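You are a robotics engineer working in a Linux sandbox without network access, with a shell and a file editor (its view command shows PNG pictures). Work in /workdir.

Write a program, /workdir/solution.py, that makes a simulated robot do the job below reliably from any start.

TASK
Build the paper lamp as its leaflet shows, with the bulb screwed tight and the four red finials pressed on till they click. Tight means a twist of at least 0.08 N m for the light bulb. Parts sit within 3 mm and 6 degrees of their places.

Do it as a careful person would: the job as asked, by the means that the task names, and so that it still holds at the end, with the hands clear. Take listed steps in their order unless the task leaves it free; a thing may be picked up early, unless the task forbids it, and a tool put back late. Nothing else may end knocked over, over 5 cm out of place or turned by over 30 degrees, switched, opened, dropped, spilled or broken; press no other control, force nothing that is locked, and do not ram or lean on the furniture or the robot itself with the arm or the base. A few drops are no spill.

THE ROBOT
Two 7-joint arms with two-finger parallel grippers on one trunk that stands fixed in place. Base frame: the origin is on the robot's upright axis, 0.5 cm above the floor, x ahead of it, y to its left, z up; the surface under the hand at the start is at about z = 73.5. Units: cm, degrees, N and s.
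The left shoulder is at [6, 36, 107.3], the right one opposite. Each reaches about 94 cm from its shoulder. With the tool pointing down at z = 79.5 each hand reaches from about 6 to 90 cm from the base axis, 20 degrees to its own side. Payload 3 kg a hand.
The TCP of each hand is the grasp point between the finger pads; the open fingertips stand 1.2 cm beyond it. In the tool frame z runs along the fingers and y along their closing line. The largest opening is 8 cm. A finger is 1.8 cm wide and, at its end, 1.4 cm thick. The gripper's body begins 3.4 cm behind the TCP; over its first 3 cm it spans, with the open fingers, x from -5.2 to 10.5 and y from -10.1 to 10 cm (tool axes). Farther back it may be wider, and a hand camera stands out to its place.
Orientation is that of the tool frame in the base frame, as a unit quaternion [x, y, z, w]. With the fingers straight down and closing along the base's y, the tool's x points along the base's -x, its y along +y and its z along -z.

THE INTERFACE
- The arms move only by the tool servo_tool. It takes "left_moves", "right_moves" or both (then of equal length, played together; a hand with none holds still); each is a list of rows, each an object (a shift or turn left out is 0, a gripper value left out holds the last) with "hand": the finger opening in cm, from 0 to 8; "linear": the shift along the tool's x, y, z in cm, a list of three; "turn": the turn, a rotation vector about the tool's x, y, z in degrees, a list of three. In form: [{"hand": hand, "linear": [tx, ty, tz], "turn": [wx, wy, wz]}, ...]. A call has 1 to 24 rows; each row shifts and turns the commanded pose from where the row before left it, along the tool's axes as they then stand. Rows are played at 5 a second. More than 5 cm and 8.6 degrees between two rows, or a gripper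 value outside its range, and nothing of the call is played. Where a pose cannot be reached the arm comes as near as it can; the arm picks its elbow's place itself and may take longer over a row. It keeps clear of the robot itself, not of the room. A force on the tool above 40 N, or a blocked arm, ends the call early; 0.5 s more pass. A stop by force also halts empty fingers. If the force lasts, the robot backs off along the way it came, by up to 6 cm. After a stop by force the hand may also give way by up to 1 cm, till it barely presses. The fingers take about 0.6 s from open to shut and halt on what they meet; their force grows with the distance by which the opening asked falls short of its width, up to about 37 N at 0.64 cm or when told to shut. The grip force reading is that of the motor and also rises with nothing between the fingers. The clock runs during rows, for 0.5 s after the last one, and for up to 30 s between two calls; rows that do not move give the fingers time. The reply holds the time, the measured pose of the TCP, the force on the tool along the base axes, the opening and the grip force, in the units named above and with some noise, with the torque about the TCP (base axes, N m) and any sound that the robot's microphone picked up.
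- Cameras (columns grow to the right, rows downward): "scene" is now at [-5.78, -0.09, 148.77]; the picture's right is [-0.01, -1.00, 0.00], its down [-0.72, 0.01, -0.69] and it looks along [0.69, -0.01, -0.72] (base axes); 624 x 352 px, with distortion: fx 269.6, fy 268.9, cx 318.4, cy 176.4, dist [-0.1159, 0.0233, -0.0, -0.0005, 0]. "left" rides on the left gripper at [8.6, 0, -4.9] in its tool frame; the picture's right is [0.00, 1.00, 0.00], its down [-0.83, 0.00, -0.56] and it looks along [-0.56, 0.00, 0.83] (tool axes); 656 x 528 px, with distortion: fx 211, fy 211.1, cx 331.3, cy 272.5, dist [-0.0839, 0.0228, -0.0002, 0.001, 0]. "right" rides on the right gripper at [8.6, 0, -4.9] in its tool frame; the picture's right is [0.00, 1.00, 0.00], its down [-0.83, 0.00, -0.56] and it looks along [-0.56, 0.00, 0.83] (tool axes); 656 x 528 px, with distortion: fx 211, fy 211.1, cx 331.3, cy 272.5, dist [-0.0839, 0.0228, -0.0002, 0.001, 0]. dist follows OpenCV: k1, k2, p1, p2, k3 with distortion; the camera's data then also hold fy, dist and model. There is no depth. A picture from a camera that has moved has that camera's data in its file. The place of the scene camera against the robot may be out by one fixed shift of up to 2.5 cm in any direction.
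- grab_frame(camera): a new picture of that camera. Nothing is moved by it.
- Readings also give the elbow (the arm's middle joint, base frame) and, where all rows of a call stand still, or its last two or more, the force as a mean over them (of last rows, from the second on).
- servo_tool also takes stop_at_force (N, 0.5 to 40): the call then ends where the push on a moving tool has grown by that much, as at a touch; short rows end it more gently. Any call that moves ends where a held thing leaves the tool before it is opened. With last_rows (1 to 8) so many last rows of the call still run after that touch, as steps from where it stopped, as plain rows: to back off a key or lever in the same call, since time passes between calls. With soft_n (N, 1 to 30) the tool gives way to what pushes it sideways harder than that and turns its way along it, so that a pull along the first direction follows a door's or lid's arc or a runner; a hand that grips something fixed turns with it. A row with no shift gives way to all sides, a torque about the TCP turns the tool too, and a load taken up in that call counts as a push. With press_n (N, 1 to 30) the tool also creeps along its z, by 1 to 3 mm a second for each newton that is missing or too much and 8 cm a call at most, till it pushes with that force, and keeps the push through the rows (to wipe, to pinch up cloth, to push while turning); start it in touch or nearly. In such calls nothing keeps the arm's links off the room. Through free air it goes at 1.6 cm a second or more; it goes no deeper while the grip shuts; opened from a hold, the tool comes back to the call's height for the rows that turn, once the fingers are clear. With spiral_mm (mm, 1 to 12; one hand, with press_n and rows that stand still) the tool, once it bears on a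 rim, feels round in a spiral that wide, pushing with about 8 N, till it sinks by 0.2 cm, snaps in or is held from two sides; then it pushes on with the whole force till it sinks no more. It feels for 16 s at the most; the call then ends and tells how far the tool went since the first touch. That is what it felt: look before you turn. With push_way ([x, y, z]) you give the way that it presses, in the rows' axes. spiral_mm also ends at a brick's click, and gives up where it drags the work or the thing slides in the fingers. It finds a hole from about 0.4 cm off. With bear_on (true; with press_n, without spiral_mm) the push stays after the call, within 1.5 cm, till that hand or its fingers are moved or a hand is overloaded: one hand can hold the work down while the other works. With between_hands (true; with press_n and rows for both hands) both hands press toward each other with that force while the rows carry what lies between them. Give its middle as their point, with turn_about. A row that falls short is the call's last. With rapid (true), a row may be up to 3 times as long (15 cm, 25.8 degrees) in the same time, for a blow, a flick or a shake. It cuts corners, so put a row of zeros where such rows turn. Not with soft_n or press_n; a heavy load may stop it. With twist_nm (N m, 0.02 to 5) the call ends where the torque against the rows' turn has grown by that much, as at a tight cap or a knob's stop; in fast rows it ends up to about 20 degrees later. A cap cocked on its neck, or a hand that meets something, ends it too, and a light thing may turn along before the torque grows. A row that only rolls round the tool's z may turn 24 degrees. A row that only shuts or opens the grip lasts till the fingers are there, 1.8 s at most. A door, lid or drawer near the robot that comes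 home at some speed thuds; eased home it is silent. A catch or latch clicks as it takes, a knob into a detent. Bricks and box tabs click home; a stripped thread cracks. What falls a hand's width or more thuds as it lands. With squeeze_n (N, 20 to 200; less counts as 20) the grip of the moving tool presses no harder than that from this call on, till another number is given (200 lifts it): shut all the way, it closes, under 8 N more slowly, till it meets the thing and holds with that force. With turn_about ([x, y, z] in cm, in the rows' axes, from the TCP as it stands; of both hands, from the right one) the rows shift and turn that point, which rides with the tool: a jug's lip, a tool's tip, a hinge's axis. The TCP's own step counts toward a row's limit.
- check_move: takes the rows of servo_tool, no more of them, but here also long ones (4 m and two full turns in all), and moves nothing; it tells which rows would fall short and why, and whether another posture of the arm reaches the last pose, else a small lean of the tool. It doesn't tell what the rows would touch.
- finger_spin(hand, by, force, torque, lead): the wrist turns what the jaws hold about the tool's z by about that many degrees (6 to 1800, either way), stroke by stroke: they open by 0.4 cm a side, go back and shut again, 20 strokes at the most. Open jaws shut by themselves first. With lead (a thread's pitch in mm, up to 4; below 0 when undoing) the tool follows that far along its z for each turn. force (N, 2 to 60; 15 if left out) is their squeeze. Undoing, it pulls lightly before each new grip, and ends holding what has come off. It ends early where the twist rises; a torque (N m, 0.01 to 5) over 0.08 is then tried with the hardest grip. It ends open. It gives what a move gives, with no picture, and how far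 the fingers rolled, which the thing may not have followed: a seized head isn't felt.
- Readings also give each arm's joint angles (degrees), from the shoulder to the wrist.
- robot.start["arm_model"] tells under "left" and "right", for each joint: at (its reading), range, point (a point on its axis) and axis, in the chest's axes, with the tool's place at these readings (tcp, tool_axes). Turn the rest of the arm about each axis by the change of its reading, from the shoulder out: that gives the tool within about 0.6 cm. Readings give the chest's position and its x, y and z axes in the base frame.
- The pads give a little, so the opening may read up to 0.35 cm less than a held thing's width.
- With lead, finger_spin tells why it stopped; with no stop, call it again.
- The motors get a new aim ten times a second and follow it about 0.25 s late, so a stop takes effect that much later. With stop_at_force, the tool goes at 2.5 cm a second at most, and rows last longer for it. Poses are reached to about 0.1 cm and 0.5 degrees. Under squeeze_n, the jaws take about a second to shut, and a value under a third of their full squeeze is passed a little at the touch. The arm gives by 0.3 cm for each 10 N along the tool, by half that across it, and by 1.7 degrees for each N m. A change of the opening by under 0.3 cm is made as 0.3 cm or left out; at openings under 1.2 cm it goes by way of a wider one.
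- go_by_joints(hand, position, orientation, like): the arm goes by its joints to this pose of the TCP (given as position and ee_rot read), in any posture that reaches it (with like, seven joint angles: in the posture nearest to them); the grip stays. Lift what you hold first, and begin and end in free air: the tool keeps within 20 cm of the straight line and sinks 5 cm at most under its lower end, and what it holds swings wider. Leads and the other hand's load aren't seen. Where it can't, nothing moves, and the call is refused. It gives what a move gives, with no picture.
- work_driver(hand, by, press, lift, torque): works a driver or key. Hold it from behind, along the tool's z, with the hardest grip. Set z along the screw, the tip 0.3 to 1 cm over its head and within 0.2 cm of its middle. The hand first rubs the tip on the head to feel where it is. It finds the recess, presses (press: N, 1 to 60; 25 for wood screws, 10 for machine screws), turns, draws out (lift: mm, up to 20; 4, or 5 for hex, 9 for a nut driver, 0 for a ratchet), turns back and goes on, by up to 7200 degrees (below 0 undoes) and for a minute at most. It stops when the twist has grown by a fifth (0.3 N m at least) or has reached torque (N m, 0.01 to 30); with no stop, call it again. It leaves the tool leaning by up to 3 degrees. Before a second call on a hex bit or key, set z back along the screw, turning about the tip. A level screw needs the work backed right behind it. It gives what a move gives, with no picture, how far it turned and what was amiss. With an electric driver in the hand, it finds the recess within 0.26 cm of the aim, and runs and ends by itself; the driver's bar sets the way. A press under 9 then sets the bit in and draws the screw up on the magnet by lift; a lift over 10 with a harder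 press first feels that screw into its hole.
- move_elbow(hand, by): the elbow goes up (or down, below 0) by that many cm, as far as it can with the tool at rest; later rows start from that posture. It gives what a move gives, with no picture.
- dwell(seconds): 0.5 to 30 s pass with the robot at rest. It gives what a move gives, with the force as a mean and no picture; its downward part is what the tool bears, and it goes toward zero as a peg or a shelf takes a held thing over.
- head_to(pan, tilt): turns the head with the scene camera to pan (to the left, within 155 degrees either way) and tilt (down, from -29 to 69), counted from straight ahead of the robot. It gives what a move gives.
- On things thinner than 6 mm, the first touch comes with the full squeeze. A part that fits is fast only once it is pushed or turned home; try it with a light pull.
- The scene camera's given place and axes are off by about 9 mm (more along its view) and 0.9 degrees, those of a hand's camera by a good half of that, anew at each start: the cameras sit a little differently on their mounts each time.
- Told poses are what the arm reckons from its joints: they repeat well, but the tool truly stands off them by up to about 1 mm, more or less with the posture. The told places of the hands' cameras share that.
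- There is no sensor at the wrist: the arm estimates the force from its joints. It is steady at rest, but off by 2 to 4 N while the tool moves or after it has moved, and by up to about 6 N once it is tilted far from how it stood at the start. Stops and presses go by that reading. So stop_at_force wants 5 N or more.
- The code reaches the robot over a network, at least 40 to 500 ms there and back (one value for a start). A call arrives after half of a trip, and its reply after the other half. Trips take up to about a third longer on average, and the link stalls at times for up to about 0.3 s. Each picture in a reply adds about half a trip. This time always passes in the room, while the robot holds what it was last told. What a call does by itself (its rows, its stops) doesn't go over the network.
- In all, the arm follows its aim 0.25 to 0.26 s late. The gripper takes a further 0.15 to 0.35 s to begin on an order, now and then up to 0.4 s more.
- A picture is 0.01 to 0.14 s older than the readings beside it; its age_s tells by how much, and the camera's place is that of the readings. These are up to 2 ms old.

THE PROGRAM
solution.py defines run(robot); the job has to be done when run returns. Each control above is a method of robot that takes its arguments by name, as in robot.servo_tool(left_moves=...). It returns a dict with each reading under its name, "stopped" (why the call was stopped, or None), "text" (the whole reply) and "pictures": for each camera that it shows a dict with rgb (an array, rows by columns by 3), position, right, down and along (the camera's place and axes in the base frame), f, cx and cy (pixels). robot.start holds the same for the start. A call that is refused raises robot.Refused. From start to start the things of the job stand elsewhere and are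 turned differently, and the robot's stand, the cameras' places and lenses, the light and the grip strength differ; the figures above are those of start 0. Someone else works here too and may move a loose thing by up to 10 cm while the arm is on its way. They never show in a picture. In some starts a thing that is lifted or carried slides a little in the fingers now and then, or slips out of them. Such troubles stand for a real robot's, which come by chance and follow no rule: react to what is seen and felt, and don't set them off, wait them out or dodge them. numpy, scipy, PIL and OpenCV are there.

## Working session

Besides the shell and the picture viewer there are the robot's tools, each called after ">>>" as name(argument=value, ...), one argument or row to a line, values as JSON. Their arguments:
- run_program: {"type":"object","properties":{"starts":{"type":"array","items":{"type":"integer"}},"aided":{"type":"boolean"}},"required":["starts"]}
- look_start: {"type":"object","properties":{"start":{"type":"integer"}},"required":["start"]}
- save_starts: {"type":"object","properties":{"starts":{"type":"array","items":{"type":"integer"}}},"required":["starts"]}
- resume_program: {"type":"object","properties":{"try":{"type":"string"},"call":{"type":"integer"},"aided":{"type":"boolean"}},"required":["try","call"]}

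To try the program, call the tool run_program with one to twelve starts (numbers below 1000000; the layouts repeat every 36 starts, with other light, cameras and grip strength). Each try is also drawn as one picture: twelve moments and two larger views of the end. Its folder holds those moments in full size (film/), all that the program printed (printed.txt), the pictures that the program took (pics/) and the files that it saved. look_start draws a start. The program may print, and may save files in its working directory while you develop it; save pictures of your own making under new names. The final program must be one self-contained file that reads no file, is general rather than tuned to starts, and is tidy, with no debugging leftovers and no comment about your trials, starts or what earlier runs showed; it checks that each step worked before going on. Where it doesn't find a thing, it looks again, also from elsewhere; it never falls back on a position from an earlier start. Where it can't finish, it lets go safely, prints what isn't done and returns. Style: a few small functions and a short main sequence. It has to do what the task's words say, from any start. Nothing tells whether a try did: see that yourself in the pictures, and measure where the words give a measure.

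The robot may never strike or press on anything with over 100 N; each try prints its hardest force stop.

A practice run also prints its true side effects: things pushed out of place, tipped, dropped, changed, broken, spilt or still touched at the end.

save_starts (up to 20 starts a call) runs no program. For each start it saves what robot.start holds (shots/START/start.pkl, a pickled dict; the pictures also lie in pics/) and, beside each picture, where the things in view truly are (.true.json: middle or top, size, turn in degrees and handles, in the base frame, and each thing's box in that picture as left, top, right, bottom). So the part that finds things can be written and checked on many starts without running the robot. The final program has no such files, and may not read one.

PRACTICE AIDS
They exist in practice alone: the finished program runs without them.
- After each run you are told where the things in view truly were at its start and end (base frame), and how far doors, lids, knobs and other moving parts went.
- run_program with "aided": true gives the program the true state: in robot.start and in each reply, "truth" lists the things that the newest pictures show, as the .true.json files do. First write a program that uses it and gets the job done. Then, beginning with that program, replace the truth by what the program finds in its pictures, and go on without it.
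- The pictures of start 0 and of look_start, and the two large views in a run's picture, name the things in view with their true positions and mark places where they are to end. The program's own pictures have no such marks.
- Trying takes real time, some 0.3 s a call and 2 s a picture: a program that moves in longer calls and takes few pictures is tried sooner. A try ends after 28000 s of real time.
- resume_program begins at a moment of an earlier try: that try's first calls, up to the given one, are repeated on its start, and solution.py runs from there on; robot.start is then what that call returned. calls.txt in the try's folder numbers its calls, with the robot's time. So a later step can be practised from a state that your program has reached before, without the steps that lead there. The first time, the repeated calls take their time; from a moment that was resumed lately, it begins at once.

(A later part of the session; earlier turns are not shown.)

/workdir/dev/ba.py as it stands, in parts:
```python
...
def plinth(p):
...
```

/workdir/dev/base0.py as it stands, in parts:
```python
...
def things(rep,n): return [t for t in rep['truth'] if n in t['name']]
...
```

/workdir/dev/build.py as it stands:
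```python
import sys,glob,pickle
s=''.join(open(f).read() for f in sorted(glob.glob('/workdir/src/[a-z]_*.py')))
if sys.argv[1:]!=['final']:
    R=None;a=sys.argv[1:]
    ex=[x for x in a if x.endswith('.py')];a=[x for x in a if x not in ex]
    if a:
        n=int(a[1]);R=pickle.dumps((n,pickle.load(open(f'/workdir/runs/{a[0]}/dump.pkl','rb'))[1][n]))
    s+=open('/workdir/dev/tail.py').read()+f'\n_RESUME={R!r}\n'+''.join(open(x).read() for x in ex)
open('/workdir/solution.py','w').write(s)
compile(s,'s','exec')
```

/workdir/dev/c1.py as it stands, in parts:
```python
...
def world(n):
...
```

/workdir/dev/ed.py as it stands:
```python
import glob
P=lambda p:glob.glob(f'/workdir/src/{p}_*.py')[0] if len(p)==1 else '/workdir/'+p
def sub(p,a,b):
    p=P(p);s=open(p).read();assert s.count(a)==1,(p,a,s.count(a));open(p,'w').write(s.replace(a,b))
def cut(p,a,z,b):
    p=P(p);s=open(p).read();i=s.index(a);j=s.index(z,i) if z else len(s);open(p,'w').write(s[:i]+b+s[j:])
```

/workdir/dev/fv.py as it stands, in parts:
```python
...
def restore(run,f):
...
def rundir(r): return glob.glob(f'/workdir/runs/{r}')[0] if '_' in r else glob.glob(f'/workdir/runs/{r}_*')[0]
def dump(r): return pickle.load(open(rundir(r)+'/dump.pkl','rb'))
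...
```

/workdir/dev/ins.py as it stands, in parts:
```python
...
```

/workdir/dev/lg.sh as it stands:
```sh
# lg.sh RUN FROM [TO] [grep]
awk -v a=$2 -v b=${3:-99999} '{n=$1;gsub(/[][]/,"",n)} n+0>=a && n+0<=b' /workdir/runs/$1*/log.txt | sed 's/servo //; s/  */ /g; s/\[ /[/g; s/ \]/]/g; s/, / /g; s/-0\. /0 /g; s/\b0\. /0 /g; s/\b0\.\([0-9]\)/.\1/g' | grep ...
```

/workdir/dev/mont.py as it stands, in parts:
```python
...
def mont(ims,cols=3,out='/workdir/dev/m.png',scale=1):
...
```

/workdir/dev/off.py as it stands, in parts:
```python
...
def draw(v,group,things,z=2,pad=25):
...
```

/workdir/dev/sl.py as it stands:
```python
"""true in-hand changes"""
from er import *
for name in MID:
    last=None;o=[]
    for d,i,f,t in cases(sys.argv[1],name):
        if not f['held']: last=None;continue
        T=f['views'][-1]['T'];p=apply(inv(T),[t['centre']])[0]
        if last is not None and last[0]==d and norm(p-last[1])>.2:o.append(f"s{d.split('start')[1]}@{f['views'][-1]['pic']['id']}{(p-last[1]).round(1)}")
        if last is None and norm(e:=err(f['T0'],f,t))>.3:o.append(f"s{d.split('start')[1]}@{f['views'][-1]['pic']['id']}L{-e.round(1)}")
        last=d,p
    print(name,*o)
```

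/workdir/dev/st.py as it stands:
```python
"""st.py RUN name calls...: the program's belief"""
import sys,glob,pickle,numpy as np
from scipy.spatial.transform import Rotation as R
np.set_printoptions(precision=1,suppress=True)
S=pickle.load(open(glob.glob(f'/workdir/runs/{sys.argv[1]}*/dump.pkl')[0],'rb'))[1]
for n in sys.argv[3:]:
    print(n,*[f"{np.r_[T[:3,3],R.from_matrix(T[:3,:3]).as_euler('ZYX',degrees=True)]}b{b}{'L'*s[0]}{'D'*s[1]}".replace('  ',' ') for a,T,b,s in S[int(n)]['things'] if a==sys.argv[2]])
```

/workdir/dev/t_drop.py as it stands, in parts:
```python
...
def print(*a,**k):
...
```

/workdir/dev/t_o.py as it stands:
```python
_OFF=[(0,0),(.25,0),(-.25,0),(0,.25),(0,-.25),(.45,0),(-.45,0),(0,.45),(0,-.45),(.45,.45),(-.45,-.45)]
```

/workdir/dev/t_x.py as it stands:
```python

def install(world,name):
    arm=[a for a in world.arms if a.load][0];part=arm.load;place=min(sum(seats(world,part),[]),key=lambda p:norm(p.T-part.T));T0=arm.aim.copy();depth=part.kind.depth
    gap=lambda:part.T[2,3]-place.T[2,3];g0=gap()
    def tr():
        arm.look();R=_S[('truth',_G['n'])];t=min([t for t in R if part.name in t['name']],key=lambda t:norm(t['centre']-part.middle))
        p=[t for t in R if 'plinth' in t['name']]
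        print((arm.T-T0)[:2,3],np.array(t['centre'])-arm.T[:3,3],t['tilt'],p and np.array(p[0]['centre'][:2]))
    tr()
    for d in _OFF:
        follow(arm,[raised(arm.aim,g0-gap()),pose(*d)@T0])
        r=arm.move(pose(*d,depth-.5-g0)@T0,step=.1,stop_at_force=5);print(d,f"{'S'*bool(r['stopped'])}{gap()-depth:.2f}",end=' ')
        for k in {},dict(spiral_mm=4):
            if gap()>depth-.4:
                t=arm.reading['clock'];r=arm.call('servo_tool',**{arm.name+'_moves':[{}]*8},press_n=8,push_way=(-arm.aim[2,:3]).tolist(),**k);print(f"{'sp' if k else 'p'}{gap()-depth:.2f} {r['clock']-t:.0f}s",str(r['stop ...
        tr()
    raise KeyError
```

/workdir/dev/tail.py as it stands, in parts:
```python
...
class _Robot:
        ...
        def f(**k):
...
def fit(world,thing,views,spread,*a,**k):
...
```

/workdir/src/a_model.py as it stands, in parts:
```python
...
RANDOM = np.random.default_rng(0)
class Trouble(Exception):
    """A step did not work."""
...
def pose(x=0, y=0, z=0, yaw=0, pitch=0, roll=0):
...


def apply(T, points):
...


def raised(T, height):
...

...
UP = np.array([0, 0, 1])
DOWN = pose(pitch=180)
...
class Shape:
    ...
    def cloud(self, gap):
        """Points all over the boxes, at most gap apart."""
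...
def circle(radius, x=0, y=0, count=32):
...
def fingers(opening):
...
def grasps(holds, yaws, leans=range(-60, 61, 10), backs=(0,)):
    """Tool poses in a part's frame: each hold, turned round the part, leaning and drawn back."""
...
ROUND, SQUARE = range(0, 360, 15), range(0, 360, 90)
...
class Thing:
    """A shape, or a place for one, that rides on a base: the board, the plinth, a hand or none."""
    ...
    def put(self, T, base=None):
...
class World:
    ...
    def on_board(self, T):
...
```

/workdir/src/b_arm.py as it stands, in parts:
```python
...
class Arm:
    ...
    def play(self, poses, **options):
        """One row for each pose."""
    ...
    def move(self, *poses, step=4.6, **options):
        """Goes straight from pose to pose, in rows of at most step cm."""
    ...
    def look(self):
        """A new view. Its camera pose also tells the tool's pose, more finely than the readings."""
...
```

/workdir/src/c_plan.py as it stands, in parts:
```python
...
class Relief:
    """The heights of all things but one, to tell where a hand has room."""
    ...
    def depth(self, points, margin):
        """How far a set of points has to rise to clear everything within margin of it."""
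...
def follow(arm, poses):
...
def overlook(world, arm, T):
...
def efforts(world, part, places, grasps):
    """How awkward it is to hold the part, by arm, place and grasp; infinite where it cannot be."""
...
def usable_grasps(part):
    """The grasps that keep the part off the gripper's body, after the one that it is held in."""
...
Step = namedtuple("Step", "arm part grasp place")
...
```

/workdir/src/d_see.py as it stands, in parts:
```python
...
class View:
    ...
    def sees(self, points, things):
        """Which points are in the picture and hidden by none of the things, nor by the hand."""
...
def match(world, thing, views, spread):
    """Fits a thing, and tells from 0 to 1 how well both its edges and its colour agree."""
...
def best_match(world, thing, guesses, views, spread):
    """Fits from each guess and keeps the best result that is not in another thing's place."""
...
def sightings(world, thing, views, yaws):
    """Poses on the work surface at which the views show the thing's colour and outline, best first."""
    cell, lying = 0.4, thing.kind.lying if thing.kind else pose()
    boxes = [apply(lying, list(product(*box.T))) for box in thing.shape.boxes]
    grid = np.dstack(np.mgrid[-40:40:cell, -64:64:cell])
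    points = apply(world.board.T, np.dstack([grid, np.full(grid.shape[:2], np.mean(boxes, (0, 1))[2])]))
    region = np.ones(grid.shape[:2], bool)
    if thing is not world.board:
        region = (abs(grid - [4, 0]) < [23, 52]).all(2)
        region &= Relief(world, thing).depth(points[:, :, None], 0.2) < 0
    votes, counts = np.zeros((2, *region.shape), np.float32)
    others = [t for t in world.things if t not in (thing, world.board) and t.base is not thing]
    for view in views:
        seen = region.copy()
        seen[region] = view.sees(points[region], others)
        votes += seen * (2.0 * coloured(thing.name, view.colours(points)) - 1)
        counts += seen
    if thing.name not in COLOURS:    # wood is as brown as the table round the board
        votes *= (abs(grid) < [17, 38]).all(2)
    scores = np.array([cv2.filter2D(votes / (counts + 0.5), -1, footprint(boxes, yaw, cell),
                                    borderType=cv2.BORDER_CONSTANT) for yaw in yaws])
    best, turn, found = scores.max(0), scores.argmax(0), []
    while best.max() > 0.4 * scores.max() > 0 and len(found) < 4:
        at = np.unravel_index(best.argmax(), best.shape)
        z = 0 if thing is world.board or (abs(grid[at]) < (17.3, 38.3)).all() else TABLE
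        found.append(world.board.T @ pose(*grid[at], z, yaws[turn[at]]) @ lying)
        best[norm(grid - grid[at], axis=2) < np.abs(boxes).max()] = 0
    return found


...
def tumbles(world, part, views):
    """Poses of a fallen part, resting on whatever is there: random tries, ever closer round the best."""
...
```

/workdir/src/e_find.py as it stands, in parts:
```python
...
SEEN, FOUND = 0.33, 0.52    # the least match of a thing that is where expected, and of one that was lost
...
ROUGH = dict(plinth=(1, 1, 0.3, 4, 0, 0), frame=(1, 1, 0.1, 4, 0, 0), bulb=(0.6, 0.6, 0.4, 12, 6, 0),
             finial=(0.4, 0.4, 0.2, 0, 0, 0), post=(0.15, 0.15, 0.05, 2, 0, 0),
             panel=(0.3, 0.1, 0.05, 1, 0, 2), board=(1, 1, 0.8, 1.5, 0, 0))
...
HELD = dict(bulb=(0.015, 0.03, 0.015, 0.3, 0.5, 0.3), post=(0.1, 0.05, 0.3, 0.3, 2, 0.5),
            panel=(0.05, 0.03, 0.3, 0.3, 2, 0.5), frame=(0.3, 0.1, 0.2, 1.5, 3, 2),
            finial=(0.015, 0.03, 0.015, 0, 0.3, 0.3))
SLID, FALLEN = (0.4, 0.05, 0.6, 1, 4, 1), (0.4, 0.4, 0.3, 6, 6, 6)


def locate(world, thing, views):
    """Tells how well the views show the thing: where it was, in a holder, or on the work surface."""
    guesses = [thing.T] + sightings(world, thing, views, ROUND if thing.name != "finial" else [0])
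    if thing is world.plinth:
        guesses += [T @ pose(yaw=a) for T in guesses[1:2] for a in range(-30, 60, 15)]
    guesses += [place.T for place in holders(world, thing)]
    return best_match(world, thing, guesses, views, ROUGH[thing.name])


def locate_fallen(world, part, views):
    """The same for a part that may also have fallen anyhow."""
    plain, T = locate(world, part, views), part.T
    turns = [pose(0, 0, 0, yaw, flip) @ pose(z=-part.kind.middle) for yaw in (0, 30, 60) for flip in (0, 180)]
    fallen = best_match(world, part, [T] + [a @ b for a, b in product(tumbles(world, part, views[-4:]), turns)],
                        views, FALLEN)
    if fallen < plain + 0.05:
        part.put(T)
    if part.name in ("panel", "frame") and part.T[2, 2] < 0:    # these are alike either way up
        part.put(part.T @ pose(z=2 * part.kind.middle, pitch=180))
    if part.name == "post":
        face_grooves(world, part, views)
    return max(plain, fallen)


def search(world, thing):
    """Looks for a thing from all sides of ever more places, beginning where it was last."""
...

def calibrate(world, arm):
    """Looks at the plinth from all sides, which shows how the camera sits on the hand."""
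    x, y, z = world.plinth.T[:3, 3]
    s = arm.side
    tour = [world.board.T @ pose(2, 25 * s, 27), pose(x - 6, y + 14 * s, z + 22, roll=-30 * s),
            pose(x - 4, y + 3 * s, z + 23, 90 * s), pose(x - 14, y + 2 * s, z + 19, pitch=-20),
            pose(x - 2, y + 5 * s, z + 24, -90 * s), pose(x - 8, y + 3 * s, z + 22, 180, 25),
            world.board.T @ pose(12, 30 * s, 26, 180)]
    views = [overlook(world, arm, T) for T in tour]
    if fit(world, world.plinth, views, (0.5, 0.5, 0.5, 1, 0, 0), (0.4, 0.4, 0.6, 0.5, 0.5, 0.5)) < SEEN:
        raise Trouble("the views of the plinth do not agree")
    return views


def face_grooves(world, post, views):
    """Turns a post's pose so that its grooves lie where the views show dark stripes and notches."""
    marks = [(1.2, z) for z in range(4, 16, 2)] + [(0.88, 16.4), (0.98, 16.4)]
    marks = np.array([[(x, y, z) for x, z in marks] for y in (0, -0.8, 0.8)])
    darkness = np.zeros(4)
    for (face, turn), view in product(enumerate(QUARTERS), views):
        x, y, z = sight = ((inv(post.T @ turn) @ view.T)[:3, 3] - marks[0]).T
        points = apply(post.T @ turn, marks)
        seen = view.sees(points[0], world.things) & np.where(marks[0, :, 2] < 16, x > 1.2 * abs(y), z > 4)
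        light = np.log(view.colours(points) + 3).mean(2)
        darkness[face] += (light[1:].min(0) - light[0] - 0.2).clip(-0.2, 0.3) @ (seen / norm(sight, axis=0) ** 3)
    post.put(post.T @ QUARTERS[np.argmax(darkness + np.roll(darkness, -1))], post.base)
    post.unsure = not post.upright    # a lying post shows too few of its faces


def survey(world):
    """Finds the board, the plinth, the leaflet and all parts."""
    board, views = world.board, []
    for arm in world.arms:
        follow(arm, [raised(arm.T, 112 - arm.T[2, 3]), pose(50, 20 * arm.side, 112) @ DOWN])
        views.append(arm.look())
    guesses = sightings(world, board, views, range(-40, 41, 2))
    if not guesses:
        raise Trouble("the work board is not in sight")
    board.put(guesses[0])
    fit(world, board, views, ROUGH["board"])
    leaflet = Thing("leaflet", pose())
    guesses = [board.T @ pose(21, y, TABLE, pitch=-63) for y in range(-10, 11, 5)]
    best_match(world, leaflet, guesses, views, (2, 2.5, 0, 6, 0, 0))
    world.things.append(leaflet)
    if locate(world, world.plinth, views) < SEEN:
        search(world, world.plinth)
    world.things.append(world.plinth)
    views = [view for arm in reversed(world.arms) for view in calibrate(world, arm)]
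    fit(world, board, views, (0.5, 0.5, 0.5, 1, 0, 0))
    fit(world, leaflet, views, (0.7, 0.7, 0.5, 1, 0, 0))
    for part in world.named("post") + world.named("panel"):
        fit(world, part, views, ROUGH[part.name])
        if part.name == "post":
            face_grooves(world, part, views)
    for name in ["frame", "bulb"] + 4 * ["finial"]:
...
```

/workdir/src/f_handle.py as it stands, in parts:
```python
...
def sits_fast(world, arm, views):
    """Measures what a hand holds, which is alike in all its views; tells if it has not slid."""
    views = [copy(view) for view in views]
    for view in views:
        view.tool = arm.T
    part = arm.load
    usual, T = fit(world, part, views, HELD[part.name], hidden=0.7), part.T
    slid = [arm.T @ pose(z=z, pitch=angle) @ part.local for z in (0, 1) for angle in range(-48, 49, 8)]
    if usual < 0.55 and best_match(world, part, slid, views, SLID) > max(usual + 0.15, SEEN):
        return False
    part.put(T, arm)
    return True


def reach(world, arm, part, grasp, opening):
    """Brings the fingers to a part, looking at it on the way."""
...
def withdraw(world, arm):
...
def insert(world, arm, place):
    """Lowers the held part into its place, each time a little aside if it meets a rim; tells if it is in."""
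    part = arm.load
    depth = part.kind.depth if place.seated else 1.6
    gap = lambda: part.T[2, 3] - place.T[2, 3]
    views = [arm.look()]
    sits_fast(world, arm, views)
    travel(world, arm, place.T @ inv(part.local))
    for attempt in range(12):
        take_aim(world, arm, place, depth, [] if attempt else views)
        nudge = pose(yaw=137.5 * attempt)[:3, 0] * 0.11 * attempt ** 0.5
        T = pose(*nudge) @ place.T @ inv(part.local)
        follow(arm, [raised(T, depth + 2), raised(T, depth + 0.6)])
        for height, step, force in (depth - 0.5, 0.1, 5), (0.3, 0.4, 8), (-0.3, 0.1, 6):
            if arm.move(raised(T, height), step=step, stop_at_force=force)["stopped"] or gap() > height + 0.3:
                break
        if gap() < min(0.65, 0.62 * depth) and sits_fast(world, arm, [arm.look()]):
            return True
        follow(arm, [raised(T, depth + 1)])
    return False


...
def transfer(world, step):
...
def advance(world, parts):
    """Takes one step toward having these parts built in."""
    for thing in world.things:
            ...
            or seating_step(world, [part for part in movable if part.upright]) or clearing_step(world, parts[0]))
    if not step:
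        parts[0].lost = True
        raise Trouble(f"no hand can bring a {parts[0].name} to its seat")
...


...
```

```bash
cd /workdir; echo "_OFF=[(0,0),(.15,0),(-.15,0),(0,.15),(0,-.15),(.3,0),(-.3,0),(0,.3),(0,-.3),(.3,.3)]" > dev/t_o.py
python3 dev/build.py 031_start121 132 dev/t_x.py dev/t_o.py; sh dev/lg.sh 031_start121 200 600 "=====|. 5 \[.*gap" | cut -c1-44 | tr '\n' ' '
```

```text
[205] l t519 13 5 [69.38 2.07 93.85] F [.5 . [211] ===== post@211l0/0 [11.5 26.82 .14] -> [236] l t580 13 5 [57.62 -11.11 93.77] F [.2 [242] ===== post@242l0/0 [11.5 33.06 .14] -> [264] l t631 13 5 [56.92 1.24 93.83] F [-1.9 [270] ===== pane@270r10/10 [5.98 -16.48 -.03 [294] r t697 13 5 [69.71 -4.18 107.22] F [-1 [301] ===== pane@301r2/0 [5.99 -22.03 -.1] - [323] r t758 12 5 [63.82 -10.67 107.22] F [- [330] ===== pane@330r2/0 [5.97 -27.63 -.03]  [351] r t816 12 5 [63.02 1.7 107.2] F [-.4 - [358] ===== pane@358r2/0 [6.01 -33.26 -.04]  [380] r t877 13 5 [57.3 -4.84 107.07] F [-2. [387] ===== fram@387l0/0 [-3.12 35.12 -.09]  [412] l t948 12 5 [63.23 1.6 97.0] F [.2 2.0 [418] ===== fini@418r0/0 [-15.39 8.21 -.05]  [445] r t1020 13 5 [70.1 -10.27 96.98] F [-2 [462] ===== fini@462r5/5 [-3.93 -20.79 -.02] [483] r t1095 13 5 [69.29 2.06 97.25] F [-1. [492] r t1110 13 5 [69.17 2.07 96.95] F [-.2 [508] ===== fini@508r5/5 [-12.49 -27.05 -.06 [529] r t1180 12 5 [57.59 -11.12 96.93] F [- [545] ===== fini@545r10/10 [-16. -31.88 .06] [566] r t1249 12 5 [56.9 1.29 97.3] F [-.5 - [575] r t1265 13 5 [56.83 1.4 96.97] F [-.5  
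```

>>> resume_program(
  try="031_start121",
  call=132,
  aided=true,
)

```text
start 121: the program ran to its end; ended at 546 s after 47 calls; force stops 0; side effects: an post is still touched; picture: runs/034_start121/film.png
truly, at the start (base frame, cm): lamp plinth middle [63.5, -4.6, 77.9], turned -87.0 degrees; grooved post middle [69.2, 28.8, 84.8], turned -87.0 degrees; grooved post middle [69.5, 22.6, 84.8], turned 3.0 degrees; grooved post middle [69.9, 16.4, 84.8], turned 3.0 degrees; grooved post middle [70.2, 10.2, 84.8], turned -87.0 degrees; paper panel middle [66.5, -21.2, 82.8], turned -177.0 degrees; paper panel middle [66.8, -26.8, 82.8], turned -177.0 degrees; paper panel middle [67.1, -32.4, 82.8], turned -177.0 degrees; paper panel middle [67.4, -38.0, 82.8], turned -177.0 degrees; top frame middle [54.5, 30.1, 76.0], turned -57.0 degrees; light bulb middle [49.6, -22.4, 76.8], turned -29.0 degrees; red finial middle [43.7, 2.5, 76.5], turned -59.0 degrees; red finial middle [56.8, -25.9, 76.5], turned 52.0 degrees; red finial middle [45.2, -37.7, 76.5], turned 163.0 degrees; red finial middle [48.6, -32.7, 76.5], turned -10.0 degrees; paper lamp leaflet middle [90.0, -11.6, 87.7], turned -87.0 degrees
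truly, at the end (base frame, cm): lamp plinth middle [63.5, -4.6, 77.9], turned -87.0 degrees; grooved post middle [69.2, 28.8, 84.8], turned -87.0 degrees; grooved post middle [69.5, 22.6, 84.8], turned 3.0 degrees; grooved post middle [69.9, 16.4, 84.8], turned 3.0 degrees; grooved post middle [72.0, -10.0, 88.0], turned 93.0 degrees; paper panel middle [66.5, -21.2, 82.8], turned -177.0 degrees; paper panel middle [66.8, -26.9, 82.7], turned -177.0 degrees; paper panel middle [67.1, -32.5, 82.7], turned -177.0 degrees; paper panel middle [67.4, -38.1, 82.7], turned -177.0 degrees; top frame middle [54.5, 30.1, 76.0], turned -57.0 degrees; light bulb middle [63.5, -4.6, 82.3], turned -109.0 degrees; red finial middle [43.7, 2.5, 76.5], turned -59.0 degrees; red finial middle [56.8, -25.9, 76.5], turned 52.0 degrees; red finial middle [45.3, -37.7, 76.5], turned 163.0 degrees; red finial middle [48.6, -32.7, 76.5], turned -10.0 degrees; paper lamp leaflet middle [90.0, -11.6, 87.7], turned -87.0 degrees
[0.02 0.01] [ 0.08 -0.05 -6.17] 0 [63.5 -4.6]
(0, 0) S0.07 p0.04 3s  sp-0.08 17s  [0.17 0.09] [ 0.13 -0.13 -5.98] 1 [63.5 -4.6]
(0.15, 0) S-0.09 p-0.09 3s  sp-0.13 17s  [0.16 0.16] [ 0.34 -0.2  -5.95] 3 [63.5 -4.6]
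(-0.15, 0) S-0.14 p-0.14 3s  sp-0.16 17s  [-0.19  0.17] [ 0.59 -0.11 -5.92] 5 [63.5 -4.6]
(0, 0.15) S-0.16 p-0.16 2s  sp-0.28 17s  [0.01 0.24] [ 0.99 -0.08 -5.9 ] 8 [63.5 -4.6]
(0, -0.15) S-0.26 p-0.27 3s  sp-1.73 11s  it sank and be [0.14 0.24] [ 1.26  0.12 -5.83] 11 [63.5 -4.6]
(0.3, 0) -0.54 [ 0.36 -0.03] [ 1.14 -0.01 -5.84] 10 [63.5 -4.6]
(-0.3, 0) -0.35 p-0.34 3s  sp-1.76 6s  it sank and be [0.1  0.19] [ 1.3   0.07 -5.81] 12 [63.5 -4.6]
(0, 0.3) -0.44 [-0.04  0.36] [ 1.14  0.   -5.81] 10 [63.5 -4.6]
(0, -0.3) -0.34 p-0.34 3s  sp-3.56 12s  it sank and be [ 0.5  -0.04] [ 1.5   0.   -5.69] 13 [63.5 -4.6]
(0.3, 0.3) -0.49 [0.27 0.26] [ 1.63  0.   -5.69] 15 [63.5 -4.6]

EXC KeyError() ['run:1341', 'run:1277', 'install:1363']
END calls 179 clock 545 cpu 1
```

```bash
cd /workdir; sh dev/lg.sh 031_start111 470 900 "=====|TROUBLE|heard" | cut -c1-130; cd dev; python3 ins.py 031_start111 520 580; echo; python3 ins.py 031_start111 690 730; cd ..; echo; sh dev/lg.sh 031_start111 728 746 | cut -c1-100
```

```text
[477] ===== fini@477l10/10 [-14.14 -1.36 -.01] -> [10.05 -6.13 19.8] grasp [0 0 1.4 10. 10. 0.]
[505] l t975 1 [77.77 7.66 95.85] F [.1 .5 4.2] w 3.02 j3 1.8 {'heard': 'snap'} 
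[519] ===== fini@519r35/35 [14.8 -28.58 .02] -> [10.1 6.25 19.89] grasp [0 0 2.1 -130. 35. 0.]
[534] TROUBLE the right hand has no clear way ['transfer' 'insert' 'travel' 'go' 'route']
[538] ===== fini@538r14/45 [14.48 -28.78 .25] -> [10.1 6.25 19.89] grasp [-1. -.6 2.1 -150. 45. 0.]
[664] TROUBLE the finial does not go in ['run' 'install' 'advance' 'transfer' 'transfer']
[664] ===== fini@664r35/35 [-12.52 -29.01 -0.] -> [10.38 6.45 19.84] grasp [0 -.5 2.1 -90. 35. 0.]
[672] TROUBLE the finial is not in the right hand ['transfer' 'transfer' 'pick' 'seize' 'check_load']
[691] ===== fini@691r24/50 [-13.21 -28.95 .47] -> [10.38 6.45 19.84] grasp [.9 .7 2. 40. 50. 0.]
[745] TROUBLE a finial does not click ['run' 'run' 'install' 'advance' 'press_home']
[776] l t1447 24 15 [76.16 19.87 98.25] F [.2 -.3 1.5] w .0 j3 -4.8 row 11 (left): F as was aske {'heard': 'snap'} 
[778] ===== fini@778r0/0 [-10.68 -37.63 -.24] -> [-2.2 -5.87 19.78] grasp [0 0 2.3 40. 0 0.]
[820] r t1514 24 15 [65.62 6.15 98.09] F [-.9 .7 .0] w .0 j3 2.2 row 11 (right): F as was ask {'heard': 'snap'} 
[822] ===== fini@822r10/10 [-15.48 -37.46 -.09] -> [-2.21 6.44 19.63] grasp [.1 0 2.3 0 10. 0.]
[865] r t1591 24 15 [63.49 17.59 97.98] F [-.1 .7 1.4] w .0 j3 -4.1 row 13 (right): F as was ask {'heard': 'snap'} 

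534 #190fi1 0.48 [0.01 0.14 0.05] tilt 0/0 S-17.65 [538] ===== fini@538r14/45 [ 14.48 -28.78 0.25] -> [10.1 6.25 19.89] grasp [ -1. -0.6 2.1 -150. 45. 0. ]

557 #220fi1 0.65 [0.16 0.27 0.03] tilt 41/0 
564 #221fi3 0.45 [0.06 0.03 0.1 ] tilt 0/41  #249pl3 0.51 [0.06 0.18 0.05]  S1.54 
571 #250fi2 0.48 [0.1 0.07 0.16] tilt 0/40  #278pl2 0.40 [0.08 0.23 0.05]  S1.50 
578 #279fi2 0.43 [0.08 0.05 0.13] tilt 0/41  #307pl2 0.33 [0. 0.27 0.06]  S1.51 
[691] ===== fini@691r24/50 [-13.21 -28.95 0.47] -> [10.38 6.45 19.84] grasp [ 0.9 0.7 2. 40. 50. 0. ]

700 #628fi1 0.72 [-0.22 0.04 -0.19] tilt 74/90 
710 #629fi3 0.57 [-0.03 0.1 -0.28] tilt 0/16  #631pl3 0.65 [-0.01 0.14 0. ]  1.56 0.66 
718 #632fi2 0.60 [-0.09 0.02 -0.27] tilt 0/16  #634pl2 0.66 [-0.02 0.15 -0.03]  1.45 0.45 0.26 
723 #635fi1 0.50 [-0.05 0.1 -0.31] tilt 0/16 
[728] r t1362 8 [73.17 -6.35 102.84] F [.0 .0 -1.2] w 2.98 j3 -8.6 
[729] go_by r t1363 0 [73.2 -6.36 102.88] F [-.7 .3 -1.0] w 2.98 j3 .3 
[730] r t1366 7 [70.85 -29.58 106.69] F [-1.0 -.2 -.5] w 2.98 j3 -10.7 
[731] go_by r t1367 0 [70.82 -29.55 106.81] F [.6 -.1 -.7] w 2.98 j3 -.4 
[732] l t1370 12 [64.89 42.51 105.17] F [-2.2 .5 2.4] w .0 j3 -9.8 
[733] l t1373 11 [70.62 31.27 103.51] F [-3.0 2.3 1.7] w .0 j3 -1.1 
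[734] l t1376 11 [76.24 20.12 101.96] F [-.5 -1.9 2.9] w .0 j3 7.8 
[735] go_by l t1377 0 [76.24 20.1 101.91] F [-.1 -1.4 2.6] w .0 j3 2.0 
[736] fit#663 finial 1 .67 [.03 .23 0 0 0 0.]
[737] l t1378 2 [76.29 19.92 101.88] F [-.5 .1 2.6] w .0 j3 2.1 
[738] fit#664 finial 1 .62 [.02 0 0 0 0 0.]
[739] l t1381 9 7 [76.31 19.92 99.09] F [-.5 -.2 1.3] w .0 j3 2.1 
[740] l t1384 24 15 [76.37 19.88 98.69] F [-.8 1.6 4.3] w .0 j3 2.1 row 8 (left): F as was asked 
[741] l t1385 2 [76.18 19.95 98.95] F [-.6 -.6 1.7] w .0 j3 2.3 
[742] l t1388 24 25 [76.32 19.94 98.63] F [-2.2 .3 5.0] w .0 j3 2.3 row 13 (left): F as was aske 
[743] l t1389 2 [76.19 19.91 99.02] F [-2.0 -.6 .8] w .0 j3 2.3 
[744] l t1393 24 34 [76.54 19.87 98.65] F [-1.4 -1.1 6.6] w .0 j3 2.2 row 15 (left): F as was aske 
[745] l t1394 2 [76.29 19.93 98.89] F [-.3 -.2 1.8] w .0 j3 2.5 
[745] TROUBLE a finial does not click ['run' 'run' 'install' 'advance' 'press_home']
[746] l t1396 6 [76.3 19.92 99.02] F [-.5 1.9 1.3] w .0 j3 7.3 
```

```bash
cd /workdir/dev; python3 sl.py 031 | sed 's/  */ /g' | cut -c1-900; cd ..; for r in "109 209 215" "110 497 504" "126 238 246"; do set -- $r; sh dev/lg.sh 031_start$1 $2 $3 | cut -c1-110 | grep -v TROUBLE | head -9; done
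```

```text
finial s111@499[ 0.1 -0.2 -0. ] s111@557L[-0.3 0.1 0. ] s111@564[ 0.2 -0.1 0. ] s111@847[ 0.1 0.1 -0.1] s115@599[-0.1 -0.2 -0. ] s125@442[0.1 0.2 0.1] s126@550[ 0.3 0.1 -0. ] s126@590[ 0.2 -0. 0.1]
post s111@181[ 0.2 -0.2 0. ] s126@136[0. 0.2 0. ] s126@171[0.1 0.2 0.1]
panel s111@394L[ 0.4 0.1 -0.1] s115@304[-0.1 -0.2 -0.1]
frame
bulb s110@337[0.1 0.1 0.2] s110@347[0.4 0. 0.4] s111@129[-0.3 -0. 0. ] s115@87[-0.2 -0. -0.1]
plinth
[209] fit#378 post 1 .57 [-.05 .02 0 -.29 0 0.]
[210] l t426 2 [77.37 18.05 93.74] F [.0 -1.7 -.2] w 3.32 j3 1.1 
[211] fit#379 post 1 .61 [.2 0 -.01 .32 0 0.]
[212] l t428 9 7 [77.41 17.84 90.9] F [-.7 -2.0 -1.0] w 3.32 j3 1.2 
[213] l t430 1 [77.41 17.84 90.91] F [-.6 -1.9 -.9] w 2.4 j3 1.2 
[214] l t431 2 [77.36 17.84 93.14] F [-1.2 -1.6 1.5] w .9 j3 1.3 
[215] l t432 1 [77.36 17.84 93.14] F [-.5 -1.7 -1.0] w 3.3 j3 1.3 
[497] l t897 2 [70.49 11.11 94.43] F [.0 1.6 1.6] w 3.3 j3 -.9 
[498] fit#571 post 1 .80 [-.01 .01 .01 -.05 0 0.]
[499] l t900 9 7 [70.51 10.71 91.69] F [-.4 1.5 2.2] w 3.3 j3 -.7 
[500] l t901 1 [70.51 10.71 91.7] F [-.4 1.5 2.3] w 2.4 j3 -.7 
[501] l t902 2 [70.46 10.76 93.9] F [.8 .0 1.2] w 2.4 j3 -.9 
[502] fit#572 post held 1 .70 [-.07 .01 .01 -.07 .24 .13]
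[503] l t906 14 [63.22 10.58 106.43] F [.4 .9 .7] w .0 j3 4.8 row 14 (left): the held thin {'heard': 'thud'} 
[504] l t908 1 [63.23 10.59 106.42] F [.4 .9 .7] w 3.3 j3 4.8 
[238] l t468 7 [68.24 27.63 97.43] F [.3 -.5 .5] w 3.3 j3 2.9 
[239] l t470 7 [71.86 42.43 96.25] F [-1.2 -.5 .3] w 3.3 j3 3.9 
[240] fit#103 post 1 .72 [.13 .06 0 -.26 0 0.]
[241] l t472 2 [71.95 42.31 93.75] F [-.9 .8 -.1] w 3.3 j3 3.9 
[242] fit#104 post 1 .76 [-.04 .01 -.01 .78 0 0.]
[243] l t475 9 7 [71.92 42.36 91.0] F [-1.4 1.2 1.8] w 3.3 j3 3.7 
[244] l t476 1 [71.92 42.36 91.02] F [-1.5 1.3 2.2] w 2.4 j3 3.7 
[245] l t477 2 [71.91 42.39 93.22] F [-1.1 -.3 .8] w .9 j3 3.9 
[246] l t478 1 [71.91 42.39 93.22] F [-1.1 -.1 .1] w 3.3 j3 3.9 
```

```bash
cd /workdir; cat dev/f_with_draw_near.txt | sed -n '/def draw_near/,/^def [a-z]*(/p' | head -40; sh dev/lg.sh 031_start126 583 600 "TROU|=====|held [134] .[0-9]+ \[-?.?[0-9]* " | head -5| cut -c1-110; sh dev/lg.sh 031_start119 519 560 "=====" | cut -c1-130; python3 dev/mont.py 2 1 runs/031_start110/v$(ls runs/031_start110 | grep -o '^v[0-9]*' | tr -d v | sort -n | tail -2 | head -1).jpg runs/031_start110/v$(ls runs/031_start110 | grep -o '^v[0-9]*' | tr -d v | sort -n | tail -1).jpg
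```

```text
def draw_near(world):
    """Sets the plinth a little nearer if its far side is out of reach and there is room."""
    plinth, relief = world.plinth, Relief(world, world.plinth)
    sides = apply(plinth.T, np.c_[circle(PITCH, count=4), [36] * 4])
    span = np.min([arm.limb(sides, -UP).span for arm in world.arms], 0).max()
    shifts = [pose(*world.board.T[:3, :2] @ [-4.3, y]) for y in (0, 1, -1)]
    shifts = [shift for shift in shifts if relief.depth(apply(shift @ plinth.T, plinth.shape.cloud(0.8)), 0.2) < 0.5]
    if shifts and span > UPPER_ARM + FOREARM + 1.5:
        arm, hold = easiest(world, plinth, grasps([pose(z=4.8)], ROUND, [0]))
        reach(world, arm, plinth, hold, SOCKET + PLAY)
        arm.grip(0)
        arm.move(raised(arm.aim, 0.7), raised(shifts[0] @ arm.aim, 0.7), shifts[0] @ arm.aim, step=0.3)
        arm.grip(SOCKET + PLAY)
        plinth.put(shifts[0] @ plinth.T)
        withdraw(world, arm)
        plinth.lost = not refit(world, plinth, [arm.look()], CLOSE["plinth"])


def screw_tight(world, bulb):
    """Takes the bulb from straight above and turns it till it resists."""
    arm, hold = easiest(world, bulb, grasps([pose(z=4.75)], ROUND, [0]))
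    reach(world, arm, bulb, hold, bulb.kind.width + PLAY)
    for _ in range(5):
        if stop := arm.call("finger_spin", hand=arm.name, by=720, force=15, torque=0.13, lead=2.8)["stopped"]:
            break
    arm.grip(bulb.kind.width + PLAY)
    withdraw(world, arm)
    if "torque" not in str(stop):
        raise Trouble("the bulb does not get tight")
    bulb.local = pose(z=3.7)
    world.plinth.lost = not refit(world, world.plinth, [arm.look()], CLOSE["plinth"])


def press_home(world, finial):
    """Presses a finial down with the shut fingers, ever harder, till it has clicked."""
    arm, hold = easiest(world, finial, grasps([pose(z=1.4)], ROUND, (-15, 0, 15), [3.1]))
    reach(world, arm, finial, hold, 0)
    start = arm.aim
    for force in (15, 25, 34):
        arm.move(raised(start, -4.5), step=0.19, stop_at_force=force)
[590] fit#218 finial held 4 .25 [0 .03 .02 0 0 .01]
[590] fit#219 finial held 4 .31 [.67 -.04 -.16 -.07 14.08 .06]
[590] fit#220 finial held 4 .42 [.83 -.08 -.05 -.65 7.83 -.42]
[590] fit#221 finial held 4 .48 [.73 -.03 -.22 -.18 11.87 -.03]
[590] fit#222 finial held 4 .56 [.7 -.02 -.23 -.03 6.4 .07]
[541] ===== fini@541r0/0 [5.33 -35.78 -.05] -> [-5.25 -3.49 19.76] grasp [0 0 1.4 -10. 0 -0.]
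```

View /workdir/dev/m.png

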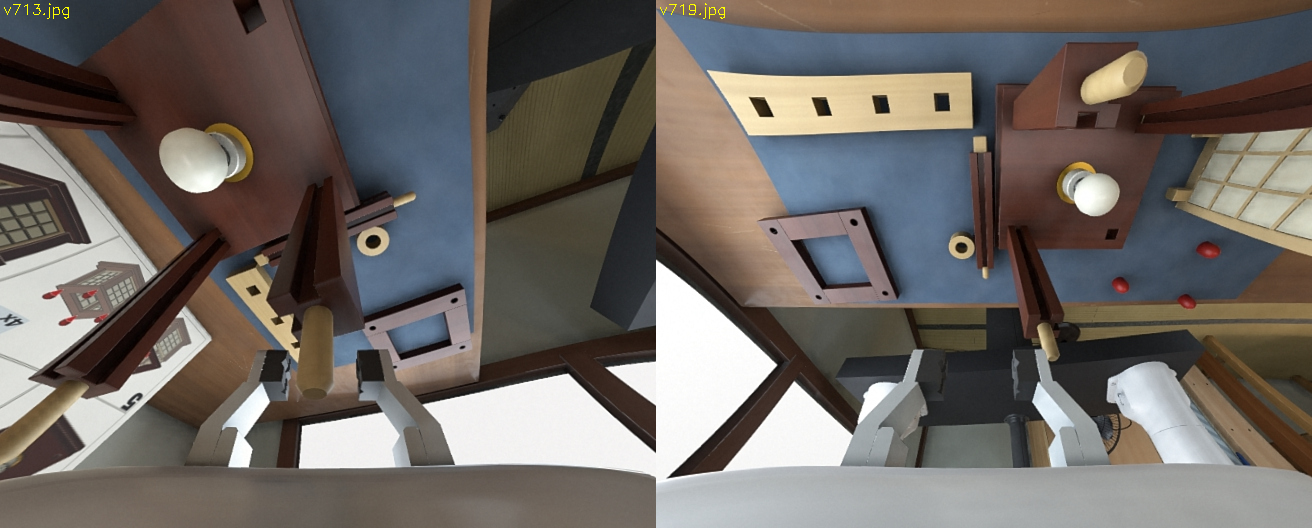

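```bash
cd /workdir/dev; cat > gp.py <<'E'
"""believed gaps at the end of each insertion attempt"""
import sys,glob,re,numpy as np,collections
G=collections.defaultdict(list)
for d in sorted(sum([glob.glob(f'/workdir/runs/{a}*') for a in sys.argv[1:]],[])):
    z=g=None
    for l in open(d+'/log.txt'):
        if '=====' in l:k=l.split()[2][:4]+'*'*('*' in l)
        m=re.match(r'\[\d+\] servo . t\d+ (\d+) (\d*) \[([^\]]*)\]',l)
        if not m:continue
        zz=float(m[3].replace(',',' ').split()[2]);n=re.search(r'gap(\S+)',l)
        if n and m[2] in '568':g=float(n[1])+zz-z
        elif g is not None:G[k,m[1]=='1'].append(g);g=None
        z=zz
for k,v in sorted(G.items()):
    v=np.sort(v).round(2);print(*k,len(v),*(v if len(v)<14 else [*v[:6],'..',np.median(v).round(2),'..',*v[-6:]]))
E
python3 gp.py 028 030 031
```

```text
bulb False 44 -3.86 0.5 0.51 0.51 0.52 0.52 .. 0.65 .. 0.87 0.89 0.91 0.97 0.99 1.0
bulb True 25 -3.74 -3.59 0.06 0.11 0.11 0.13 .. 0.16 .. 0.25 0.43 0.48 0.48 0.49 0.49
bulb* True 3 0.04 0.06 0.11
fini False 18 0.56 0.57 0.66 0.71 0.74 0.74 .. 1.28 .. 1.31 1.32 1.32 1.32 1.33 1.37
fini True 78 -19.93 -19.64 -0.17 -0.14 -0.11 -0.11 .. -0.03 .. 0.08 0.09 0.16 0.25 0.47 0.56
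fini* True 5 -0.09 -0.05 -0.04 -0.03 0.01
fram False 1 0.68
fram True 19 -0.12 -0.07 -0.05 -0.03 -0.01 -0.01 .. 0.01 .. 0.04 0.05 0.06 0.09 0.13 0.13
pane False 65 10.37 13.38 13.53 13.68 13.75 14.07 .. 15.01 .. 15.78 15.82 15.94 16.02 16.28 16.38
pane True 87 -3.3 -3.29 -0.24 -0.22 -0.07 -0.05 .. 0.02 .. 0.12 0.13 0.14 0.14 0.16 0.19
post False 16 1.23 1.33 1.34 1.43 1.45 1.45 .. 1.46 .. 1.46 1.47 1.5 1.54 1.56 1.64
post True 102 -0.08 -0.08 -0.07 -0.07 -0.06 -0.06 .. 0.01 .. 0.1 0.11 0.13 0.14 0.16 0.17
post* True 12 -0.18 -0.13 -0.1 -0.1 -0.05 -0.0 0.01 0.04 0.05 0.07 0.08 0.13
```

```bash
cd /workdir/dev; python3 st.py 031_start119 finial 519 541 2>/dev/null; sh lg.sh 031_start119 0 90 "fit#.*finial" | cut -c1-60 | awk '{printf "%s %s %s %s; ",$1,$2,$4,$5}'
```

```text
519 [  6.2  6.2  19.6 -150.   0.   0. ]b11D [ 6.2 -6.2 19.6 60.  0.  0. ]b11D [ -6.2  6.2 19.6 -60.  0.  0. ]b11D [ 67.9 -41.9  77.4 -104.7  -3.1 175.2]bNoneL
541 [  6.2  6.2  19.6 -150.   0.   0. ]b11D [ 6.2 -6.2 19.6 60.  0.  0. ]b11D [ -6.2  6.2 19.6 -60.  0.  0. ]b11D [ 67.8 -41.9 75.7 -1.1  0.  0. ]bNone
[55] fit#30 14 .00; [55] fit#31 14 .75; [55] fit#32 14 .76; [55] fit#33 14 .42; [55] fit#34 14 .27; [55] fit#35 14 .00; [55] fit#36 14 .75; [55] fit#37 14 .42; [55] fit#38 14 .74; [55] fit#39 14 .18; [55] fit#40 14 .00; [55] fit#41 14 .42; [55] fit#42 14 .74; [55] fit#43 14 .27; [55] fit#44 14 .75; [55] fit#45 14 .00; [55] fit#46 14 .74; [55] fit#47 14 .18; [55] fit#48 14 .75; [55] fit#49 14 .00; [83] fit#50 4 .65; [83] fit#51 4 .65; [83] fit#52 4 .49; [83] fit#53 4 .41; [83] fit#54 4 .21; [83] fit#55 4 .63; [83] fit#56 4 .64; [83] fit#57 4 .71; [83] fit#58 4 .63; [83] fit#59 4 .71; [83] fit#60 4 .64; [83] fit#61 4 .71; 
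```

```bash
cd /workdir/dev; cat > q5.py <<'E'
from fv import *
import re
run=rundir('031_start119');F,S=dump('031_start119')
w,t,V=restore(run,F[45]);w.things.remove(t)
print([w.on_board(T)[:2].round(1) for T in sightings(w,t,V,[0])])
t.put(pose(67.8,-41.9,75.7));print([int(v.sees(apply(t.T,t.shape.core),w.things).sum()) for v in V],match(w,t,V,ROUGH['finial']))
ims=[]
for r,n,at in ('031_start119',83,(67.8,-41.9,76.9)),('031_start111',691,None),('031_start115',None,None):
    run=rundir(r);F,S=dump(r);f=max([f for f in F if f['name']=='finial' and len(f['views'])==4 and not f['held'] and n in(None,f['views'][-1]['pic']['id'])],key=lambda f:f['r']);w,t,V=restore(run,f);t.put(f['T']);at=t.middle
    R=[]
    for a,b in [(0,0),(0,180)]+[(a,90) for a in ROUND[::2]]:
        t.put(pose(*at,a,b)@pose(z=-1.2));R.append((match(w,t,V,(.4,.4,.3,15*(b==90),0,0)),t.T))
    print(r,np.array([x[0] for x in R]));t.put(max(R,key=lambda x:x[0])[1])
    ims+=[draw(v,[t],[o for o in w.things if o is not t],200,8) for v in V]
mont(ims,6)
E
python3 q5.py
```

```text
[array([-15.2,   1.2]), array([  5.2, -35.6]), array([-16.8, -11.2]), array([ 13.2, -36.4])]
[0, 0, 0, 0, 0, 0, 8, 0, 0, 0, 0, 0, 0, 0] 0.1112580677973694
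031_start119 [0.63 0.65 0.47 0.42 0.45 0.43 0.42 0.46 0.48 0.42 0.45 0.45 0.4  0.52]
031_start111 [0.35 0.42 0.74 0.79 0.48 0.4  0.34 0.36 0.51 0.43 0.39 0.37 0.4  0.73]
031_start115 [0.73 0.66 0.34 0.41 0.39 0.37 0.38 0.4  0.42 0.48 0.52 0.54 0.52 0.48]
```

View /workdir/dev/m.png

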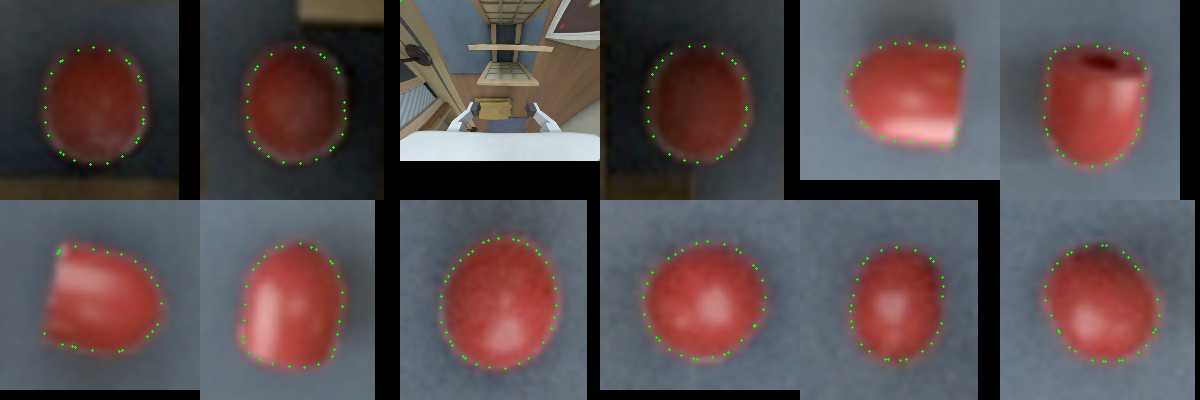

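```bash
cd /workdir/dev; cat > e11.py <<'E'
from ed import *
cut('e','SLID, FALLEN =','def locate(','''SLID = dict(dict.fromkeys(HELD, (0.4, 0.05, 0.6, 1, 4, 1)), bulb=(0.2, 0.03, 0.05, 0, 0, 0),
            finial=(0.2, 0.03, 0.05, 0, 0, 0))
FALLEN = dict(dict.fromkeys(HELD, (0.4, 0.4, 0.3, 6, 6, 6)), finial=(0.4, 0.4, 0.3, 12, 0, 0))
MOUNT = (0.4, 0.4, 0.6, 0.5, 0.5, 0.5)    # the same for a camera on its hand


''')
cut('e','def locate_fallen','    if fallen < plain','''def locate_fallen(world, part, views):
    """The same for a part that may also have fallen anyhow."""
    plain, T = locate(world, part, views), part.T
    found, turns = tumbles(world, part, views[-4:]), product((0, 30, 60), (0, 180))
    if part.name == "finial":    # too small to lean on anything: it stands, or lies on its side
        found, turns = [pose(*T[:3, 3]) for T in found[:4]], [(0, 0), *product(ROUND[::2], [90])]
    guesses = [T @ pose(0, 0, 0, *turn) @ pose(z=-part.kind.middle) for T, turn in product(found, turns)]
    fallen = best_match(world, part, [T] + guesses, views, FALLEN[part.name])
''')
cut('e','def calibrate','def face_grooves','''def find_board(world):
    """Looks down with both hands till the board shows, and makes their cameras agree on it."""
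    for x in (50, 62, 42):
        views = []
        for arm in world.arms:
            follow(arm, [raised(arm.T, 112 - arm.T[2, 3]), pose(x, 20 * arm.side, 112) @ DOWN])
            views.append(arm.look())
        for T in sightings(world, world.board, views, range(-40, 41, 2))[:1]:
            world.board.put(T)
            fit(world, world.board, views, ROUGH["board"])
            if min(fit(world, world.board, [view], (0,) * 6, MOUNT) for view in views) > SEEN:
                return views
    raise Trouble("the work board is nowhere to be seen")


def calibrate(world, arm):
    """Looks at the plinth from all sides, which shows how the camera sits on the hand."""
    for _ in range(3):
        (x, y, z), s = world.plinth.T[:3, 3], arm.side
        tour = [world.board.T @ pose(2, 25 * s, 27), pose(x - 6, y + 14 * s, z + 22, roll=-30 * s),
                pose(x - 4, y + 3 * s, z + 23, 90 * s), pose(x - 14, y + 2 * s, z + 19, pitch=-20),
                pose(x - 2, y + 5 * s, z + 24, -90 * s), pose(x - 8, y + 3 * s, z + 22, 180, 25),
                world.board.T @ pose(12, 30 * s, 26, 180)]
        views = [overlook(world, arm, T) for T in tour]
        if any(fit(world, world.plinth, views, (0.5, 0.5, 0.5, 1, 0, 0), MOUNT) > FOUND for _ in range(4)):
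            return views
        arm.mount = arm.told_mount
        locate(world, world.plinth, views)
    raise Trouble("the plinth is nowhere to be seen")


''')
cut('e','    board, views = world.board, []','    leaflet = Thing','''    board, views = world.board, find_board(world)
''')
sub('e','''    if locate(world, world.plinth, views) < SEEN:
        search(world, world.plinth)
''','''    locate(world, world.plinth, views)
''')
sub('d','and len(found) < 4:','and len(found) < 6:')
cut('f','    slid = [arm.T','        return False','''    swings = range(-48, 49, 8) if len(part.shape.edges) else [0]    # a round part does not show its turn
    slid = [arm.T @ pose(z=z, pitch=angle) @ part.local for z, angle in product((0, 1), swings)]
    if usual < 0.55 and best_match(world, part, slid, views, SLID[part.name]) > max(usual + 0.15, SEEN):
''')
sub('f','''        if gap() < min(0.65''','''        if part.name == "bulb" and place.seated and 0.38 < gap() < 1.1:    # it is short enough to feel its way
            arm.play([arm.aim] * 3, press_n=8, spiral_mm=4, push_way=(-arm.aim[2, :3]).tolist())
        if gap() < min(0.65''')
sub('f','''def screw_tight''','''def slide(world, step):
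    """Draws a lying part to its place under the shut fingers."""
    arm, part, press, place = step
    reach(world, arm, part, inv(part.T) @ raised(part.T @ press, 0.6), 0)
    part.lost = True
    if arm.move(raised(arm.aim, -3), step=0.2, stop_at_force=5)["stopped"]:
        arm.move(place.T @ inv(part.T) @ arm.aim, step=0.7, press_n=6, push_way=(-arm.aim[2, :3]).tolist())
        part.put(place.T)
    withdraw(world, arm)


def screw_tight''')
cut('f','''    if not step:
        parts[0].lost''','def install','''    if step:
        return transfer(world, step)
    if step := sliding_step(world, parts[0]):
        return slide(world, step)
    parts[0].lost = True
    raise Trouble(f"no hand can bring a {parts[0].name} to its seat")


''')
open(P('c'),'a').write('''def sliding_step(world, part):
    """A straight, free way for a lying part to where it is easiest to grip, and a press that draws it there."""
    relief, body, ways = Relief(world, part), part.shape.cloud(1), []
    body = body - (body - part.kind.middle * UP).clip(-0.4, 0.4)
    for shift in np.concatenate([circle(length, count=72) for length in (4, 8, 13)]):
        way = np.array([pose(*share * shift) @ part.T for share in np.linspace(0, 1, 13)])
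        if relief.depth(apply(way, body), 0).max() < 0 and world.on_board(pose(*shift) @ pose(*part.middle))[0] > -14:
            ways.append([Thing(part.name, T) for T in way[::2]])
    top = inv(part.T) @ pose(*part.middle + UP * part.kind.width / 2)
    presses = top @ grasps([pose()], ROUND, range(-45, 46, 15), [1.2])
    grips = efforts(world, part, [way[-1] for way in ways], usable_grasps(part)).min((0, 2))
    for i in np.argsort(grips.clip(0, 50) + RANDOM.uniform(size=len(ways))):
        costs = efforts(world, part, ways[i], presses).max(1)
        if costs.min() < np.inf:
            a, p = np.unravel_index(costs.argmin(), costs.shape)
            return Step(world.arms[a], part, presses[p], ways[i][-1])


''')
E
python3 e11.py; tail -c 1700 ../src/c_plan.py | head -12
```

```text
orld, part):
    """Lays down the post that is most in the way to a part."""
    distance = lambda thing: norm(apply(thing.T, thing.shape.cloud(2)) - part.middle, axis=1).min()
    for post in sorted(world.named("post"), key=distance):
        if post is not part and post.upright and not post.seated and distance(post) < 20:
            places = [place for place in open_places(world, post, 1.2, 2000) if distance(place) > 6]
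            if step := first_step(world, post, places, []):
                return step


def sliding_step(world, part):
    """A straight, free way for a lying part to where it is easiest to grip, and a press that draws it there."""
```

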